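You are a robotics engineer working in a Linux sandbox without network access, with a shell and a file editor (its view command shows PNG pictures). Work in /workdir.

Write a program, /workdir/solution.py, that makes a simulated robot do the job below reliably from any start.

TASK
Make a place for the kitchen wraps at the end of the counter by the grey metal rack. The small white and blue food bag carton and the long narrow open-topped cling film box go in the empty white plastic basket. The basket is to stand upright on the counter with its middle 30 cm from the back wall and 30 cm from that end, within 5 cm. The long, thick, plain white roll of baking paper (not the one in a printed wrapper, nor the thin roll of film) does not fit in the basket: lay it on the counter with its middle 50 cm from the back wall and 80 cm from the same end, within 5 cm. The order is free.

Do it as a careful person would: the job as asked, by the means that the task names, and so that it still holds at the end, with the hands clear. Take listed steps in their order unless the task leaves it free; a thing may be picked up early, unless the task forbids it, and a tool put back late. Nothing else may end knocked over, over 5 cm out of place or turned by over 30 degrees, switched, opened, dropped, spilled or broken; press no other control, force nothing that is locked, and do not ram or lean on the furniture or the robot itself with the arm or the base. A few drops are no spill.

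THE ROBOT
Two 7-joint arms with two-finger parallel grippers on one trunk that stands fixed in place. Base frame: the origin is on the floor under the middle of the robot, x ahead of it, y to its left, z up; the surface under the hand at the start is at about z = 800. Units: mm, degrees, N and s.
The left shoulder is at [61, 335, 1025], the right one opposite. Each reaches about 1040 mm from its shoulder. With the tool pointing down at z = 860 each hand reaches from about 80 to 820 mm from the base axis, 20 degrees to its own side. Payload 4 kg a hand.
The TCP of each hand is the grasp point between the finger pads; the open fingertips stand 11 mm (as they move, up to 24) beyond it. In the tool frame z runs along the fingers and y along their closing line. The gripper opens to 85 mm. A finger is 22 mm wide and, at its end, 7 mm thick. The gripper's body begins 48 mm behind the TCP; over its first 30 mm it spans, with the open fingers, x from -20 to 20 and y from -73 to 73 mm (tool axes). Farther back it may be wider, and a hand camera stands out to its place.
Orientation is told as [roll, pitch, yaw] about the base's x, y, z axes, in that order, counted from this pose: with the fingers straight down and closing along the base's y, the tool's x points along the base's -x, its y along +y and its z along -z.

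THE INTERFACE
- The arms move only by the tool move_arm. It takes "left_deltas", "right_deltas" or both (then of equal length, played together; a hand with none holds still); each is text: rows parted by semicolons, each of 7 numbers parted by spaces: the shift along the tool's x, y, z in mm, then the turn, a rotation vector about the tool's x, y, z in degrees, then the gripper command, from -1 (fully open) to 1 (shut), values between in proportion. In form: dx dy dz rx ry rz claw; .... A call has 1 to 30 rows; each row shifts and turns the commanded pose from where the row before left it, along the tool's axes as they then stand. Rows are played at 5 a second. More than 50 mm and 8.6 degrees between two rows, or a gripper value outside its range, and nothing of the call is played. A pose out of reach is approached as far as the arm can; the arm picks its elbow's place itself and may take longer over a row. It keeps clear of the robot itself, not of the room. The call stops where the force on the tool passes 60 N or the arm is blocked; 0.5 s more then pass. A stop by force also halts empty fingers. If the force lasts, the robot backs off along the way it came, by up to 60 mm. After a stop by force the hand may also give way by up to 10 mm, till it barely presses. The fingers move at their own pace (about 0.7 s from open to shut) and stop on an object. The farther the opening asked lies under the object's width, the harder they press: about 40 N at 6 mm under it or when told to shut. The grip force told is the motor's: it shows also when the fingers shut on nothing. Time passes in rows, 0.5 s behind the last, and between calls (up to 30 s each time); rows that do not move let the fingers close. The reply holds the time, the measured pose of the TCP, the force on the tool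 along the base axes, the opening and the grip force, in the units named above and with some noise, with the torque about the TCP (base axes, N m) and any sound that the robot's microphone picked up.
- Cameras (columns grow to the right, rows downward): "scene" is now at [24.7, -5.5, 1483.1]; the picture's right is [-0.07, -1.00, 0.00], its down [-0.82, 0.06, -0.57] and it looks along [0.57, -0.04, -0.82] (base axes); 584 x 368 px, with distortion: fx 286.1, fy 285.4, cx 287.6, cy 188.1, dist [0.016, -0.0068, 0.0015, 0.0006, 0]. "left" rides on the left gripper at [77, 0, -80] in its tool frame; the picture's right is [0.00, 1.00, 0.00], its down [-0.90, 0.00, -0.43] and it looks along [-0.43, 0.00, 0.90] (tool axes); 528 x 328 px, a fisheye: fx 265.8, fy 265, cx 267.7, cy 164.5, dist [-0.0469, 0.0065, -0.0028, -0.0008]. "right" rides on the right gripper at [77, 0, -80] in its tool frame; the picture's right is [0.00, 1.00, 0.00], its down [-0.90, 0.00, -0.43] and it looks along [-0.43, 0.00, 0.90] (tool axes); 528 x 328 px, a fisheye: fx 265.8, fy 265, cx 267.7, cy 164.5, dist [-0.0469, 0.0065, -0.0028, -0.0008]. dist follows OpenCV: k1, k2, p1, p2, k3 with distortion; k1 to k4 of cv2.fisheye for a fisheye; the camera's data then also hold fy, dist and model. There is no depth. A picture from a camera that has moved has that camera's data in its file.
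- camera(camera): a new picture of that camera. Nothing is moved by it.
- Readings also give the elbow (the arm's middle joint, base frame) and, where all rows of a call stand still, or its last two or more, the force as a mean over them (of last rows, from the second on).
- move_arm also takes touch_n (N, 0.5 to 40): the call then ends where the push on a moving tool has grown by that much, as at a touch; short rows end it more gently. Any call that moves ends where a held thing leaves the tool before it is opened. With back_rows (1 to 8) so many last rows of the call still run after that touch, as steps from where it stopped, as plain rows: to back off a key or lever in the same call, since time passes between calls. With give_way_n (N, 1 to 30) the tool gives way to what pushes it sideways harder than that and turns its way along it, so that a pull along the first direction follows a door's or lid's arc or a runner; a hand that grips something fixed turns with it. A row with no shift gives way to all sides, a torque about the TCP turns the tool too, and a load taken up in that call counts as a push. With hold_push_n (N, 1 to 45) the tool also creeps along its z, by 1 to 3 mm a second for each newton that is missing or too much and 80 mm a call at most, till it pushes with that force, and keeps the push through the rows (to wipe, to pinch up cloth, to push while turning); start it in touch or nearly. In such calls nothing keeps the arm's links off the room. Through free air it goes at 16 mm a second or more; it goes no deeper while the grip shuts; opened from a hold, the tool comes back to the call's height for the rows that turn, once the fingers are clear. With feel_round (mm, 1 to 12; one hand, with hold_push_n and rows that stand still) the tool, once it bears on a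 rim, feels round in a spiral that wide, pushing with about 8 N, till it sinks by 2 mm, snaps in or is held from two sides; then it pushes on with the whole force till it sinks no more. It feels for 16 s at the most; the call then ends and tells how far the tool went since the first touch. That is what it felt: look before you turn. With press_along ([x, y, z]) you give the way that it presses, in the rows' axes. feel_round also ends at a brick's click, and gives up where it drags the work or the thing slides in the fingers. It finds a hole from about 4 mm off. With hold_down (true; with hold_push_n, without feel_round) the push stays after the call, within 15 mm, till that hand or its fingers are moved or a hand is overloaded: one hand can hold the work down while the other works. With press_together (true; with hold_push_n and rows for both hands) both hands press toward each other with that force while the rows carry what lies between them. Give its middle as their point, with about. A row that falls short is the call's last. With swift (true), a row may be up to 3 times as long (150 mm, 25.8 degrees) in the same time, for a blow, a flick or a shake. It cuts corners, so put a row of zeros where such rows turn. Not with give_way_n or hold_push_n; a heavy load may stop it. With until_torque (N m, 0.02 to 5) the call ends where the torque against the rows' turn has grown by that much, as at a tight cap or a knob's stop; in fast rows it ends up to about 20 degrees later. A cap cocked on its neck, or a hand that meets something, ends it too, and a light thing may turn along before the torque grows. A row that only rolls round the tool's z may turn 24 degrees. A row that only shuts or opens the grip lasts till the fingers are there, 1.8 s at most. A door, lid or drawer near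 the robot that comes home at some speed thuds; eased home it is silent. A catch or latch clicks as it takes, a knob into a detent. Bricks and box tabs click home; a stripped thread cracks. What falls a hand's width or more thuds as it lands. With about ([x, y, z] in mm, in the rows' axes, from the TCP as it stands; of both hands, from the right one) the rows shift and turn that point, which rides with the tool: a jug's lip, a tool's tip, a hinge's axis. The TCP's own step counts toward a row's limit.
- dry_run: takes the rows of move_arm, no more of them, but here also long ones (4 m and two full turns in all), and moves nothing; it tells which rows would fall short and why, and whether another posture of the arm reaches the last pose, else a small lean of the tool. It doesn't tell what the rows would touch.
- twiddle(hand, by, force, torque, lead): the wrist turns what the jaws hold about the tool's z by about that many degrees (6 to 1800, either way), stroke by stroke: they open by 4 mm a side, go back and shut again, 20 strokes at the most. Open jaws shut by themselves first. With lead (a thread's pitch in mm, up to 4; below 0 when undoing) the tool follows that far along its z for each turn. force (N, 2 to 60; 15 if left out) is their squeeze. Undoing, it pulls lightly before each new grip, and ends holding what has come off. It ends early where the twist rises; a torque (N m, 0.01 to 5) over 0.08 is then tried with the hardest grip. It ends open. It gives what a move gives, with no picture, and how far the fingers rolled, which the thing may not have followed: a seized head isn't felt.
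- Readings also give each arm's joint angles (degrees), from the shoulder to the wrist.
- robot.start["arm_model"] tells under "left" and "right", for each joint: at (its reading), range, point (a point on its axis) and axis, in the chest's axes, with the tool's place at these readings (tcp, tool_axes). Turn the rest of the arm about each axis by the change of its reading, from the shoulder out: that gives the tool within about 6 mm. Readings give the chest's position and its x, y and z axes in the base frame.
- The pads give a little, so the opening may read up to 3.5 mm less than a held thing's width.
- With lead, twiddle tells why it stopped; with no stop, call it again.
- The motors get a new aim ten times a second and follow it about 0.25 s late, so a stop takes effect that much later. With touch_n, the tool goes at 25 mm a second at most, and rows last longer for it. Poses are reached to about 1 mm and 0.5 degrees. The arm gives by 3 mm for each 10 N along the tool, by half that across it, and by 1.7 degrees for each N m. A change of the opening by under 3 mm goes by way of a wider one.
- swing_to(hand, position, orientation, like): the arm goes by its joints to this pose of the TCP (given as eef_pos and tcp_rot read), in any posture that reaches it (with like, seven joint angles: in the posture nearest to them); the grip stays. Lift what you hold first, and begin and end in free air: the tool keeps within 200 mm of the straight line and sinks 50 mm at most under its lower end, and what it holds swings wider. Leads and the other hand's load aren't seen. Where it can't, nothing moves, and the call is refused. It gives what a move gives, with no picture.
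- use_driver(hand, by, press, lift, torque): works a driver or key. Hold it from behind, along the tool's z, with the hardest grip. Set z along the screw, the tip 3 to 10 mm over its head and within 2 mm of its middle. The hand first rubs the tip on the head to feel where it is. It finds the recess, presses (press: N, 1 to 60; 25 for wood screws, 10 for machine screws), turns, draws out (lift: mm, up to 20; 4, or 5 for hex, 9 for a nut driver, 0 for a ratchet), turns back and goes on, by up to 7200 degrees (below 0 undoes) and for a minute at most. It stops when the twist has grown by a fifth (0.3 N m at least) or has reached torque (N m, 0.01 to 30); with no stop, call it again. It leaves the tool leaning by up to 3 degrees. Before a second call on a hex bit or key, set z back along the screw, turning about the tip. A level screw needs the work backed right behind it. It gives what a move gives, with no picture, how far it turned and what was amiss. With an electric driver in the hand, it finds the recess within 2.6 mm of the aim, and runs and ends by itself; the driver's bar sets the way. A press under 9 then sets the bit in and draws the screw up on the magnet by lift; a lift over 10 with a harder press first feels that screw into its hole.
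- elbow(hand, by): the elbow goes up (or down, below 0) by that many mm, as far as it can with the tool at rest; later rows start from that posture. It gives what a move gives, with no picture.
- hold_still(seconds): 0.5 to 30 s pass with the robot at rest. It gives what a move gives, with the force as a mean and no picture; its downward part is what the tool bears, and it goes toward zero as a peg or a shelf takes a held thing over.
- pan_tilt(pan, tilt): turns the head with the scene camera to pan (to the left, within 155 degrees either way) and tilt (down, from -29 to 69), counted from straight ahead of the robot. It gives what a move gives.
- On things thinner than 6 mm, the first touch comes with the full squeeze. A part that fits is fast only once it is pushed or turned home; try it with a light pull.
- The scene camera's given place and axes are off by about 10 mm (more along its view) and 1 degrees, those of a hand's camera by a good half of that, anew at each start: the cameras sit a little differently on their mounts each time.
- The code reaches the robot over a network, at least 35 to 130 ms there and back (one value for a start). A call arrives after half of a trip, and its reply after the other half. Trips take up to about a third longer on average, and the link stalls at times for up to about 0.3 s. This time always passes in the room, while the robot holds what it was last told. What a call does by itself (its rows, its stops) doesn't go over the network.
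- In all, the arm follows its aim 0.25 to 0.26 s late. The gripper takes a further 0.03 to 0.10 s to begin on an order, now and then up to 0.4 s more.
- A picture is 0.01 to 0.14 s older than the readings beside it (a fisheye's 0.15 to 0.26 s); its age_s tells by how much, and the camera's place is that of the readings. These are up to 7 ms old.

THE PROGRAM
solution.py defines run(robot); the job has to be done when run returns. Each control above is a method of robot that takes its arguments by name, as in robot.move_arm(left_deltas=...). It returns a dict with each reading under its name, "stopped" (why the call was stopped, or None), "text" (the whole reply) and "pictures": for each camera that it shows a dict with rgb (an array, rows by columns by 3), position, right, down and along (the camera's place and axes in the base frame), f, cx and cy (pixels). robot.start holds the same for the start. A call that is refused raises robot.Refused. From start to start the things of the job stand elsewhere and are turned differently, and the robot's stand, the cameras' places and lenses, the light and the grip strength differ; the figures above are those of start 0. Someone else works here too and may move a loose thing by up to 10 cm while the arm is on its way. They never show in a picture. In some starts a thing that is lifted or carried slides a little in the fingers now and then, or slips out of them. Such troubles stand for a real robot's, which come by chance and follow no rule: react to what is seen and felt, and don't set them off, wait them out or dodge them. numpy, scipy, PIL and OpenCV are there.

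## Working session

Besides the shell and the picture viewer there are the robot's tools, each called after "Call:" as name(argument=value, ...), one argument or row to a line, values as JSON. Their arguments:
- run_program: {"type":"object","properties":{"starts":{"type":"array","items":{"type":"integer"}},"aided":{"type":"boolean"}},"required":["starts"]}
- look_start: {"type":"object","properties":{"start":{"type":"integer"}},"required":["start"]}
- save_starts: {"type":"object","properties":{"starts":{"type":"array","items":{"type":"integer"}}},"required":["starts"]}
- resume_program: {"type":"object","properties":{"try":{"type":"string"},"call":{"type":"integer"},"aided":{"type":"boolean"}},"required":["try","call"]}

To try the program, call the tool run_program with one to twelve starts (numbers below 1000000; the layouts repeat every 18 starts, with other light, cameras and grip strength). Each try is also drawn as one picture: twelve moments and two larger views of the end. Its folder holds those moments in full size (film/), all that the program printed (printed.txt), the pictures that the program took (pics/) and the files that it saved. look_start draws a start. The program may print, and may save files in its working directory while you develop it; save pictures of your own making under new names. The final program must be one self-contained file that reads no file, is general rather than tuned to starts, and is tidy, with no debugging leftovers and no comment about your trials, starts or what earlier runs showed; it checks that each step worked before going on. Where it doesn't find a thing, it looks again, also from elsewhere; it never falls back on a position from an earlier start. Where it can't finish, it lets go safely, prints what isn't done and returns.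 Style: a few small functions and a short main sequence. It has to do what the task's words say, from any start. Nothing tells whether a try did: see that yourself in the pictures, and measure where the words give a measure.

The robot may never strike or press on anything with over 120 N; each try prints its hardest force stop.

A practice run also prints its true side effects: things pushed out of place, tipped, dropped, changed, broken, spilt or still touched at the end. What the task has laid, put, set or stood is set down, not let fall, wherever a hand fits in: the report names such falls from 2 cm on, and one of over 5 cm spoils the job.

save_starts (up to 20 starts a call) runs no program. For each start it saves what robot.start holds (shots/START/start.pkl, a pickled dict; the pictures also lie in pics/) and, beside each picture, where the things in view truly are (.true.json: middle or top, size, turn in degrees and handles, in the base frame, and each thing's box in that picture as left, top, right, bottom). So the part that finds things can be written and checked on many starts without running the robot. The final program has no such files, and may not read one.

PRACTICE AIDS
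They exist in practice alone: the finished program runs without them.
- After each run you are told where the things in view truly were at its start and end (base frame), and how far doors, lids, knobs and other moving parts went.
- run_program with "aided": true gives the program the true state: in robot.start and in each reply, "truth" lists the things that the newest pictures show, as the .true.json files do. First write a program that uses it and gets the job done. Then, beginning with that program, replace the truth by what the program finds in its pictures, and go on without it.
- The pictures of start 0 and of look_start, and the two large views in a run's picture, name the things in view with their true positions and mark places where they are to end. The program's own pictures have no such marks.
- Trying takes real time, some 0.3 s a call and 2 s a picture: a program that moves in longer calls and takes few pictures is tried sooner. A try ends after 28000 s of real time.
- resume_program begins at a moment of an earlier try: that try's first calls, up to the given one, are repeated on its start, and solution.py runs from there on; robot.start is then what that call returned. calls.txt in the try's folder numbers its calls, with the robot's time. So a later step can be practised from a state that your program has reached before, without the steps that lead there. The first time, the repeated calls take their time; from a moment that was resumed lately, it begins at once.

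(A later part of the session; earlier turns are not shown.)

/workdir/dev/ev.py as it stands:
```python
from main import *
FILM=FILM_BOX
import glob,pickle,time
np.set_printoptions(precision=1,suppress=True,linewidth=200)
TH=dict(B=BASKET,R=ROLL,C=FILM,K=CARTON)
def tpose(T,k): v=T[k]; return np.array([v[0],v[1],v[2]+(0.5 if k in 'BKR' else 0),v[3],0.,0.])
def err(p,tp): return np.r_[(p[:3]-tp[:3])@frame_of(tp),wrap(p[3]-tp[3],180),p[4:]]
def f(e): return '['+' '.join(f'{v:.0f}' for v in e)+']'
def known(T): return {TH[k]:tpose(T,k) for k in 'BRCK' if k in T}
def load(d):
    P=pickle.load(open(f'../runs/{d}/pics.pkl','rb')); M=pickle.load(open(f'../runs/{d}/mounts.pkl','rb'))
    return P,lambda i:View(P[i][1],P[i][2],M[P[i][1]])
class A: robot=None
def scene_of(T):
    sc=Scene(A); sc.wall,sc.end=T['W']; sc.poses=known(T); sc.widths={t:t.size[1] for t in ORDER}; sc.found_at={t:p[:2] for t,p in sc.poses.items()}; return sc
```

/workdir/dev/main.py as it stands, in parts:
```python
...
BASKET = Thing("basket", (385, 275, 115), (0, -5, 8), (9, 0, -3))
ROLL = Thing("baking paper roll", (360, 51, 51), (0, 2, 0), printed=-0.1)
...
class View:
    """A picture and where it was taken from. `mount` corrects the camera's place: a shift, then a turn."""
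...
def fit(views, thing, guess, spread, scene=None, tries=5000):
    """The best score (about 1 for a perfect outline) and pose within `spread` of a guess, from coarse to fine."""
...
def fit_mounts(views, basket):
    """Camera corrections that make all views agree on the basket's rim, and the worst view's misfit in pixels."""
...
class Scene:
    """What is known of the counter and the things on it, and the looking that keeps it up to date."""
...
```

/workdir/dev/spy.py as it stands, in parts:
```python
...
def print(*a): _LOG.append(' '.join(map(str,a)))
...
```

Call:
run_program(
  starts=[1198,1217,1236,1255,1274,1293,1312,1331,50221,734069],
)

```text
start 1198: the program ran to its end; ended at 354 s after 172 calls; force stops 0; side effects: none; picture: runs/032_start1198/film.png
truly, at the start (base frame, mm): food bag carton middle [757.0, 52.0, 826.0], turned 98.0 degrees; white basket top [469.0, -28.0, 804.0], turned 171.0 degrees; cling film box middle [507.0, 336.0, 824.0], turned -167.0 degrees; white basket middle [469.0, -28.0, 857.0], turned 171.0 degrees; counter end top [680.0, -400.0, 800.0], turned -90.0 degrees; unwrapped baking paper roll middle [633.0, 223.0, 825.0], turned -177.0 degrees; black counter top [610.0, 490.0, 800.0], turned -90.0 degrees
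truly, at the end (base frame, mm): food bag carton middle [696.0, -388.0, 830.0], turned 172.0 degrees; white basket top [704.0, -351.0, 804.0], turned 171.0 degrees; cling film box middle [709.0, -315.0, 832.0], turned 171.0 degrees; white basket middle [704.0, -351.0, 857.0], turned 171.0 degrees; counter end top [680.0, -400.0, 800.0], turned -90.0 degrees; unwrapped baking paper roll middle [502.0, 150.0, 825.0], turned -177.0 degrees; black counter top [610.0, 490.0, 800.0], turned -90.0 degrees; large folded baking paper sheet middle [447.0, 800.0, 800.0], its own corners [[368.0, 620.0, 800.0], [368.0, 620.0, 800.0], [367.0, 980.0, 800.0], [367.0, 980.0, 800.0]], 52% lying open
truly, parts that move: carton flap turns from 0 (shut) to 170 (open) degrees: 0 at the start, 0 to 0 on the way, 0 at the end; kitchen scale tare button slides from 0 (shut) to 2 (open) mm: -0 at the start, -0 to -0 on the way, -0 at the end; second drawer slides from 0 (shut) to 595 (open) mm: 0 at the start, 0 to 0 on the way, 0 at the end; kettle switch turns from 0 (shut) to 14 (open) degrees: 0 at the start, 0 to 0 on the way, 0 at the end; third drawer slides from 0 (shut) to 595 (open) mm: 0 at the start, 0 to 0 on the way, 0 at the end
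Everything is in place.

start 1217: the program ran to its end; ended at 344 s after 172 calls; force stops 0; side effects: none; picture: runs/032_start1217/film.png
truly, at the start (base frame, mm): food bag carton middle [864.0, -119.0, 826.0], turned 161.0 degrees; white basket top [458.0, -49.0, 804.0], turned 90.0 degrees; cling film box middle [370.0, 336.0, 824.0], turned -106.0 degrees; white basket middle [458.0, -49.0, 857.0], turned 90.0 degrees; counter end top [680.0, -500.0, 800.0], turned -90.0 degrees; unwrapped baking paper roll middle [646.0, 6.0, 825.0], turned -94.0 degrees; black counter top [610.0, 390.0, 800.0], turned -90.0 degrees
truly, at the end (base frame, mm): food bag carton middle [664.0, -446.0, 830.0], turned -91.0 degrees; white basket top [703.0, -450.0, 804.0], turned 89.0 degrees; cling film box middle [743.0, -451.0, 832.0], turned -91.0 degrees; white basket middle [703.0, -450.0, 857.0], turned 89.0 degrees; counter end top [680.0, -500.0, 800.0], turned -90.0 degrees; unwrapped baking paper roll middle [501.0, 53.0, 825.0], turned -94.0 degrees; black counter top [610.0, 390.0, 800.0], turned -90.0 degrees; large folded baking paper sheet middle [447.0, 700.0, 800.0], its own corners [[368.0, 520.0, 800.0], [368.0, 520.0, 800.0], [367.0, 880.0, 800.0], [367.0, 880.0, 800.0]], 52% lying open
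truly, parts that move: carton flap turns from 0 (shut) to 170 (open) degrees: 0 at the start, 0 to 0 on the way, 0 at the end; kitchen scale tare button slides from 0 (shut) to 2 (open) mm: -0 at the start, -0 to -0 on the way, -0 at the end; kettle switch turns from 0 (shut) to 14 (open) degrees: 0 at the start, 0 to 0 on the way, 0 at the end; right wide cupboard door turns from 0 (shut) to 108 (open) degrees: 0 at the start, 0 to 0 on the way, 0 at the end; second drawer slides from 0 (shut) to 595 (open) mm: 0 at the start, 0 to 0 on the way, 0 at the end; third drawer slides from 0 (shut) to 595 (open) mm: 0 at the start, 0 to 0 on the way, 0 at the end
Everything is in place.

start 1236: the program ran to its end; ended at 344 s after 172 calls; force stops 0; side effects: none; picture: runs/032_start1236/film.png
truly, at the start (base frame, mm): food bag carton middle [771.0, -66.0, 826.0], turned -11.0 degrees; white basket top [436.0, -92.0, 804.0], turned -9.0 degrees; cling film box middle [352.0, 375.0, 824.0], turned 133.0 degrees; white basket middle [436.0, -92.0, 857.0], turned -9.0 degrees; counter end top [630.0, -500.0, 800.0], turned -90.0 degrees; unwrapped baking paper roll middle [665.0, 129.0, 825.0], turned 0.0 degrees; black counter top [560.0, 390.0, 800.0], turned -90.0 degrees; kitchen scale tare button middle [677.0, 234.0, 819.0], slid to -0.0 (shut 0.0, open 2.0)
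truly, at the end (base frame, mm): food bag carton middle [643.0, -488.0, 830.0], turned -8.0 degrees; white basket top [653.0, -450.0, 804.0], turned -8.0 degrees; cling film box middle [658.0, -411.0, 832.0], turned 172.0 degrees; white basket middle [653.0, -450.0, 857.0], turned -8.0 degrees; counter end top [630.0, -500.0, 800.0], turned -90.0 degrees; unwrapped baking paper roll middle [450.0, 52.0, 825.0], turned 0.0 degrees; black counter top [560.0, 390.0, 800.0], turned -90.0 degrees; large folded baking paper sheet middle [397.0, 700.0, 800.0], its own corners [[318.0, 520.0, 800.0], [318.0, 520.0, 800.0], [317.0, 880.0, 800.0], [317.0, 880.0, 800.0]], 52% lying open
truly, parts that move: kitchen scale tare button slides from 0 (shut) to 2 (open) mm: -0 at the start, -0 to -0 on the way, -0 at the end; carton flap turns from 0 (shut) to 170 (open) degrees: 0 at the start, 0 to 0 on the way, 0 at the end; kettle switch turns from 0 (shut) to 14 (open) degrees: 0 at the start, 0 to 0 on the way, 0 at the end; right wide cupboard door turns from 0 (shut) to 108 (open) degrees: 0 at the start, 0 to 0 on the way, 0 at the end; second drawer slides from 0 (shut) to 595 (open) mm: 0 at the start, 0 to 0 on the way, 0 at the end; third drawer slides from 0 (shut) to 595 (open) mm: 0 at the start, 0 to 0 on the way, 0 at the end
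Everything is in place.

start 1255: the program ran to its end; ended at 359 s after 172 calls; force stops 0; side effects: none; picture: runs/032_start1255/film.png
truly, at the start (base frame, mm): food bag carton middle [799.0, 80.0, 826.0], turned 3.0 degrees; white basket top [444.0, 30.0, 804.0], turned -151.0 degrees; cling film box middle [373.0, 521.0, 824.0], turned 9.0 degrees; white basket middle [444.0, 30.0, 857.0], turned -151.0 degrees; counter end top [680.0, -400.0, 800.0], turned -90.0 degrees; unwrapped baking paper roll middle [746.0, 285.0, 825.0], turned 0.0 degrees; black counter top [610.0, 490.0, 800.0], turned -90.0 degrees
truly, at the end (base frame, mm): food bag carton middle [716.0, -380.0, 830.0], turned -152.0 degrees; white basket top [700.0, -348.0, 804.0], turned -151.0 degrees; cling film box middle [682.0, -315.0, 832.0], turned 29.0 degrees; white basket middle [700.0, -348.0, 857.0], turned -151.0 degrees; counter end top [680.0, -400.0, 800.0], turned -90.0 degrees; unwrapped baking paper roll middle [500.0, 151.0, 825.0], turned 0.0 degrees; black counter top [610.0, 490.0, 800.0], turned -90.0 degrees; large folded baking paper sheet middle [447.0, 800.0, 800.0], its own corners [[368.0, 620.0, 800.0], [368.0, 620.0, 800.0], [367.0, 980.0, 800.0], [367.0, 980.0, 800.0]], 52% lying open
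truly, parts that move: kitchen scale tare button slides from 0 (shut) to 2 (open) mm: -0 at the start, -0 to -0 on the way, -0 at the end; carton flap turns from 0 (shut) to 170 (open) degrees: 0 at the start, 0 to 0 on the way, 0 at the end; kettle switch turns from 0 (shut) to 14 (open) degrees: 0 at the start, 0 to 0 on the way, 0 at the end; right wide cupboard door turns from 0 (shut) to 108 (open) degrees: 0 at the start, 0 to 0 on the way, 0 at the end; second drawer slides from 0 (shut) to 595 (open) mm: 0 at the start, 0 to 0 on the way, 0 at the end; third drawer slides from 0 (shut) to 595 (open) mm: 0 at the start, 0 to 0 on the way, 0 at the end
Everything is in place.

start 1274: the program ran to its end; ended at 439 s after 205 calls; force stops 0; side effects: none; picture: runs/032_start1274/film.png
truly, at the start (base frame, mm): food bag carton middle [807.0, -18.0, 826.0], turned 25.0 degrees; white basket top [500.0, -34.0, 804.0], turned -90.0 degrees; cling film box middle [556.0, 412.0, 824.0], turned -130.0 degrees; white basket middle [500.0, -34.0, 857.0], turned -90.0 degrees; counter end top [730.0, -400.0, 800.0], turned -90.0 degrees; unwrapped baking paper roll middle [765.0, 201.0, 825.0], turned 0.0 degrees; black counter top [660.0, 490.0, 800.0], turned -90.0 degrees
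truly, at the end (base frame, mm): food bag carton middle [709.0, -349.0, 830.0], turned 91.0 degrees; white basket top [747.0, -348.0, 804.0], turned -89.0 degrees; cling film box middle [785.0, -348.0, 832.0], turned 91.0 degrees; white basket middle [747.0, -348.0, 857.0], turned -89.0 degrees; unwrapped baking paper roll middle [548.0, 175.0, 826.0], turned 1.0 degrees; black counter top [660.0, 490.0, 800.0], turned -90.0 degrees
truly, parts that move: kitchen scale tare button slides from 0 (shut) to 2 (open) mm: -0 at the start, -0 to -0 on the way, -0 at the end; carton flap turns from 0 (shut) to 170 (open) degrees: 0 at the start, 0 to 0 on the way, 0 at the end; kettle switch turns from 0 (shut) to 14 (open) degrees: 0 at the start, 0 to 0 on the way, 0 at the end; second drawer slides from 0 (shut) to 595 (open) mm: 0 at the start, 0 to 0 on the way, 0 at the end; third drawer slides from 0 (shut) to 595 (open) mm: 0 at the start, 0 to 0 on the way, 0 at the end
Looking again: the baking paper roll slipped out.
Everything is in place.

start 1293: the program ran to its end; ended at 444 s after 205 calls; force stops 0; side effects: none; picture: runs/032_start1293/film.png
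truly, at the start (base frame, mm): food bag carton middle [808.0, -153.0, 826.0], turned -45.0 degrees; white basket top [459.0, -79.0, 804.0], turned 98.0 degrees; cling film box middle [416.0, 454.0, 824.0], turned 10.0 degrees; white basket middle [459.0, -79.0, 857.0], turned 98.0 degrees; counter end top [680.0, -500.0, 800.0], turned -90.0 degrees; unwrapped baking paper roll middle [617.0, 185.0, 825.0], turned 0.0 degrees; black counter top [610.0, 390.0, 800.0], turned -90.0 degrees
truly, at the end (base frame, mm): food bag carton middle [661.0, -454.0, 830.0], turned 99.0 degrees; white basket top [701.0, -445.0, 804.0], turned 99.0 degrees; cling film box middle [736.0, -439.0, 832.0], turned -81.0 degrees; white basket middle [701.0, -445.0, 857.0], turned 99.0 degrees; counter end top [680.0, -500.0, 800.0], turned -90.0 degrees; unwrapped baking paper roll middle [501.0, 53.0, 825.0], turned 1.0 degrees; black counter top [610.0, 390.0, 800.0], turned -90.0 degrees; large folded baking paper sheet middle [447.0, 700.0, 800.0], its own corners [[368.0, 520.0, 800.0], [368.0, 520.0, 800.0], [367.0, 880.0, 800.0], [367.0, 880.0, 800.0]], 52% lying open
truly, parts that move: carton flap turns from 0 (shut) to 170 (open) degrees: 0 at the start, 0 to 0 on the way, 0 at the end; kitchen scale tare button slides from 0 (shut) to 2 (open) mm: -0 at the start, -0 to -0 on the way, -0 at the end; kettle switch turns from 0 (shut) to 14 (open) degrees: 0 at the start, 0 to 0 on the way, 0 at the end; right wide cupboard door turns from 0 (shut) to 108 (open) degrees: 0 at the start, 0 to 0 on the way, 0 at the end; second drawer slides from 0 (shut) to 595 (open) mm: 0 at the start, 0 to 0 on the way, 0 at the end; third drawer slides from 0 (shut) to 595 (open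) mm: 0 at the start, 0 to 0 on the way, 0 at the end
Looking again: the baking paper roll slipped out.
Everything is in place.

start 1312: the program ran to its end; ended at 382 s after 171 calls; force stops 0; side effects: none; picture: runs/032_start1312/film.png
truly, at the start (base frame, mm): food bag carton middle [857.0, -146.0, 826.0], turned -166.0 degrees; white basket top [420.0, 35.0, 804.0], turned 98.0 degrees; cling film box middle [478.0, 426.0, 824.0], turned 9.0 degrees; white basket middle [420.0, 35.0, 857.0], turned 98.0 degrees; counter end top [730.0, -450.0, 800.0], turned -90.0 degrees; unwrapped baking paper roll middle [717.0, 95.0, 825.0], turned 68.0 degrees; black counter top [660.0, 440.0, 800.0], turned -90.0 degrees
truly, at the end (base frame, mm): food bag carton middle [706.0, -399.0, 830.0], turned -80.0 degrees; white basket top [742.0, -394.0, 804.0], turned 99.0 degrees; cling film box middle [779.0, -388.0, 832.0], turned -81.0 degrees; white basket middle [742.0, -394.0, 857.0], turned 99.0 degrees; unwrapped baking paper roll middle [551.0, 106.0, 826.0], turned 68.0 degrees; black counter top [660.0, 440.0, 800.0], turned -90.0 degrees
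truly, parts that move: carton flap turns from 0 (shut) to 170 (open) degrees: 0 at the start, 0 to 0 on the way, 0 at the end; kitchen scale tare button slides from 0 (shut) to 2 (open) mm: -0 at the start, -0 to -0 on the way, -0 at the end; kettle switch turns from 0 (shut) to 14 (open) degrees: 0 at the start, 0 to 0 on the way, 0 at the end; right wide cupboard door turns from 0 (shut) to 108 (open) degrees: 0 at the start, 0 to 0 on the way, 0 at the end; top drawer slides from 0 (shut) to 595 (open) mm: 0 at the start, 0 to 0 on the way, 0 at the end; front dust tab turns from 0 (shut) to 150 (open) degrees: 0 at the start, 0 to 0 on the way, 0 at the end; second drawer slides from 0 (shut) to 595 (open) mm: 0 at the start, 0 to 0 on the way, 0 at the end; third drawer slides from 0 (shut) to 595 (open) mm: 0 at the start, 0 to 0 on the way, 0 at the end
Everything is in place.

start 1331: the program ran to its end; ended at 355 s after 172 calls; force stops 0; side effects: none; picture: runs/032_start1331/film.png
truly, at the start (base frame, mm): food bag carton middle [807.0, -31.0, 826.0], turned -10.0 degrees; white basket top [440.0, 52.0, 804.0], turned -173.0 degrees; cling film box middle [387.0, 440.0, 824.0], turned -119.0 degrees; white basket middle [440.0, 52.0, 857.0], turned -173.0 degrees; counter end top [680.0, -400.0, 800.0], turned -90.0 degrees; unwrapped baking paper roll middle [754.0, 285.0, 825.0], turned 0.0 degrees; black counter top [610.0, 490.0, 800.0], turned -90.0 degrees
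truly, at the end (base frame, mm): food bag carton middle [704.0, -388.0, 830.0], turned 7.0 degrees; white basket top [701.0, -351.0, 804.0], turned -173.0 degrees; cling film box middle [696.0, -313.0, 833.0], turned -172.0 degrees; white basket middle [701.0, -351.0, 857.0], turned -173.0 degrees; counter end top [680.0, -400.0, 800.0], turned -90.0 degrees; unwrapped baking paper roll middle [502.0, 152.0, 825.0], turned 0.0 degrees; black counter top [610.0, 490.0, 800.0], turned -90.0 degrees; large folded baking paper sheet middle [447.0, 800.0, 800.0], its own corners [[368.0, 620.0, 800.0], [368.0, 620.0, 800.0], [367.0, 980.0, 800.0], [367.0, 980.0, 800.0]], 52% lying open
truly, parts that move: kitchen scale tare button slides from 0 (shut) to 2 (open) mm: -0 at the start, -0 to -0 on the way, -0 at the end; carton flap turns from 0 (shut) to 170 (open) degrees: 0 at the start, 0 to 0 on the way, 0 at the end; kettle switch turns from 0 (shut) to 14 (open) degrees: 0 at the start, 0 to 0 on the way, 0 at the end; right wide cupboard door turns from 0 (shut) to 108 (open) degrees: 0 at the start, 0 to 0 on the way, 0 at the end; second drawer slides from 0 (shut) to 595 (open) mm: 0 at the start, 0 to 0 on the way, 0 at the end; third drawer slides from 0 (shut) to 595 (open) mm: 0 at the start, 0 to 0 on the way, 0 at the end
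Everything is in place.

start 50221: the program ran to its end; ended at 463 s after 203 calls; force stops 0; side effects: none; picture: runs/032_start50221/film.png
truly, at the start (base frame, mm): food bag carton middle [843.0, 126.0, 826.0], turned 81.0 degrees; white basket top [417.0, 136.0, 804.0], turned -84.0 degrees; cling film box middle [530.0, 468.0, 824.0], turned -148.0 degrees; white basket middle [417.0, 136.0, 857.0], turned -84.0 degrees; counter end top [730.0, -400.0, 800.0], turned -90.0 degrees; unwrapped baking paper roll middle [697.0, 156.0, 825.0], turned 72.0 degrees; black counter top [660.0, 490.0, 800.0], turned -90.0 degrees
truly, at the end (base frame, mm): food bag carton middle [716.0, -352.0, 830.0], turned 98.0 degrees; white basket top [754.0, -346.0, 804.0], turned -83.0 degrees; cling film box middle [792.0, -341.0, 832.0], turned 97.0 degrees; white basket middle [754.0, -346.0, 857.0], turned -83.0 degrees; unwrapped baking paper roll middle [551.0, 153.0, 825.0], turned 72.0 degrees; black counter top [660.0, 490.0, 800.0], turned -90.0 degrees
truly, parts that move: carton flap turns from 0 (shut) to 170 (open) degrees: 0 at the start, 0 to 0 on the way, 0 at the end; kitchen scale tare button slides from 0 (shut) to 2 (open) mm: -0 at the start, -0 to -0 on the way, -0 at the end; kettle switch turns from 0 (shut) to 14 (open) degrees: 0 at the start, 0 to 0 on the way, 0 at the end; right wide cupboard door turns from 0 (shut) to 108 (open) degrees: 0 at the start, 0 to 0 on the way, 0 at the end; second drawer slides from 0 (shut) to 595 (open) mm: 0 at the start, 0 to 0 on the way, 0 at the end; third drawer slides from 0 (shut) to 595 (open) mm: 0 at the start, 0 to 0 on the way, 0 at the end
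Everything is in place.

start 734069: the program ran to its end; ended at 353 s after 173 calls; force stops 0; side effects: none; picture: runs/032_start734069/film.png
truly, at the start (base frame, mm): food bag carton middle [864.0, -119.0, 826.0], turned 161.0 degrees; white basket top [458.0, -49.0, 804.0], turned 90.0 degrees; cling film box middle [370.0, 336.0, 824.0], turned -106.0 degrees; white basket middle [458.0, -49.0, 857.0], turned 90.0 degrees; counter end top [680.0, -500.0, 800.0], turned -90.0 degrees; unwrapped baking paper roll middle [646.0, 6.0, 825.0], turned -94.0 degrees; black counter top [610.0, 390.0, 800.0], turned -90.0 degrees; kitchen scale tare button middle [686.0, 290.0, 819.0], slid to -0.0 (shut 0.0, open 2.0)
truly, at the end (base frame, mm): food bag carton middle [663.0, -447.0, 830.0], turned -89.0 degrees; white basket top [700.0, -448.0, 804.0], turned 91.0 degrees; cling film box middle [735.0, -447.0, 833.0], turned -89.0 degrees; white basket middle [700.0, -448.0, 857.0], turned 91.0 degrees; counter end top [680.0, -500.0, 800.0], turned -90.0 degrees; unwrapped baking paper roll middle [502.0, 51.0, 826.0], turned -93.0 degrees; black counter top [610.0, 390.0, 800.0], turned -90.0 degrees; large folded baking paper sheet middle [447.0, 700.0, 800.0], its own corners [[368.0, 520.0, 800.0], [368.0, 520.0, 800.0], [367.0, 880.0, 800.0], [367.0, 880.0, 800.0]], 52% lying open
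truly, parts that move: kitchen scale tare button slides from 0 (shut) to 2 (open) mm: -0 at the start, -0 to -0 on the way, -0 at the end; carton flap turns from 0 (shut) to 170 (open) degrees: 0 at the start, 0 to 0 on the way, 0 at the end; kettle switch turns from 0 (shut) to 14 (open) degrees: 0 at the start, 0 to 0 on the way, 0 at the end; right wide cupboard door turns from 0 (shut) to 108 (open) degrees: 0 at the start, 0 to 0 on the way, 0 at the end; second drawer slides from 0 (shut) to 595 (open) mm: 0 at the start, 0 to 0 on the way, 0 at the end; third drawer slides from 0 (shut) to 595 (open) mm: 0 at the start, 0 to 0 on the way, 0 at the end
Everything is in place.
```

```bash
cd /workdir/dev; ls ../runs/032_start1274/pics | tail -4; tail -52 ../runs/032_start1274/calls.txt | awk '{printf "%s:%s:%s ", $1,$2,substr($4,1,4)}'; echo; cat > t39.py <<'E'
from ev import *
import json,sys
from PIL import Image
d=f'../runs/{sys.argv[1]}/pics/'; F=sorted(glob.glob(d+'*.png'))
def V(p,M=None):
    j=json.load(open(p[:-4]+'.json')); j['rgb']=np.array(Image.open(p).convert('RGB')); j['position']=np.array(j['position']); c=p.split('_')[-1][:-4]
    return View(c,j,np.zeros(6) if M is None else M[c])
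F=[p for p in F if not p.split('/')[-1].startswith('000')]
vs=[V(p) for p in F[:5]]; s,b=fit(vs[:1],BASKET,(600,0,857,0,0,0),(400,700,25,100,0,0),tries=100000); b[2]=857.5; M,mis=fit_mounts(vs,b)
sc=Scene(A); sc.wall,sc.end=1050,-650; sc.poses={BASKET:np.array([747,-348,857,-89,0,0.])}
for p in F[-17:]:
    s,q=fit([V(p,M)],ROLL,(620,170,825.5,0,0,0),(200,150,0,30,0,0),sc); print(p.split('/')[-1],f'{s:.2f}',f(q[:4]))
E
python3 t39.py 032_start1274
```

```text
234_right.json
234_right.png
237_right.json
237_right.png
154:333.5:swin 155:334.6:hold 156:334.7:came 157:339.6:swin 158:343.9:swin 159:344.9:hold 160:345.0:came 161:346.9:swin 162:347.9:hold 163:348.0:came 164:362.8:swin 165:366.2:swin 166:367.3:hold 167:367.3:came 168:369.2:swin 169:370.2:hold 170:370.5:came 171:372.5:move 172:376.0:move 173:377.0:hold 174:377.1:came 175:382.3:move 176:384.0:move 177:384.9:move 178:386.7:move 179:389.1:move 180:390.0:move 181:391.8:move 182:393.5:swin 183:394.5:move 184:395.6:hold 185:395.6:came 186:397.9:swin 187:399.0:hold 188:399.2:came 189:405.5:swin 190:406.6:hold 191:406.6:came 192:409.2:swin 193:410.3:hold 194:410.3:came 195:413.5:swin 196:414.6:hold 197:414.6:came 198:418.7:swin 199:423.7:swin 200:424.8:hold 201:424.8:came 202:426.9:swin 203:427.9:hold 204:428.0:came 205:439.1:swin 
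165_left.png 1.04 [765 201 826 0]
169_left.png 0.34 [685 200 826 0]
178_scene.png 0.78 [802 210 826 1]
182_left.png 0.78 [768 205 826 1]
185_left.png 0.96 [765 205 826 1]
190_right.png 0.74 [761 207 826 0]
193_right.png 0.63 [760 207 826 -0]
198_left.png 1.02 [765 205 826 1]
201_left.png 1.03 [764 206 826 1]
205_left.png 0.34 [685 205 826 1]
217_left.png 0.97 [548 174 826 1]
220_left.png 1.04 [548 175 826 1]
224_scene.png 0.83 [548 176 826 1]
227_left.png 0.67 [548 173 826 1]
230_left.png 0.69 [552 174 826 1]
234_right.png 0.35 [776 299 826 3]
237_right.png 0.12 [804 20 826 -17]
```

```bash
cd /workdir && wc -l solution.py && cmp solution.py dev/main_v20.py && echo same && python3 -c "import ast;ast.parse(open('solution.py').read());print('parses')" && grep -nE "open\(|truth|pickle|imwrite|np\.save" solution.py
```

```text
845 solution.py
same
parses
```

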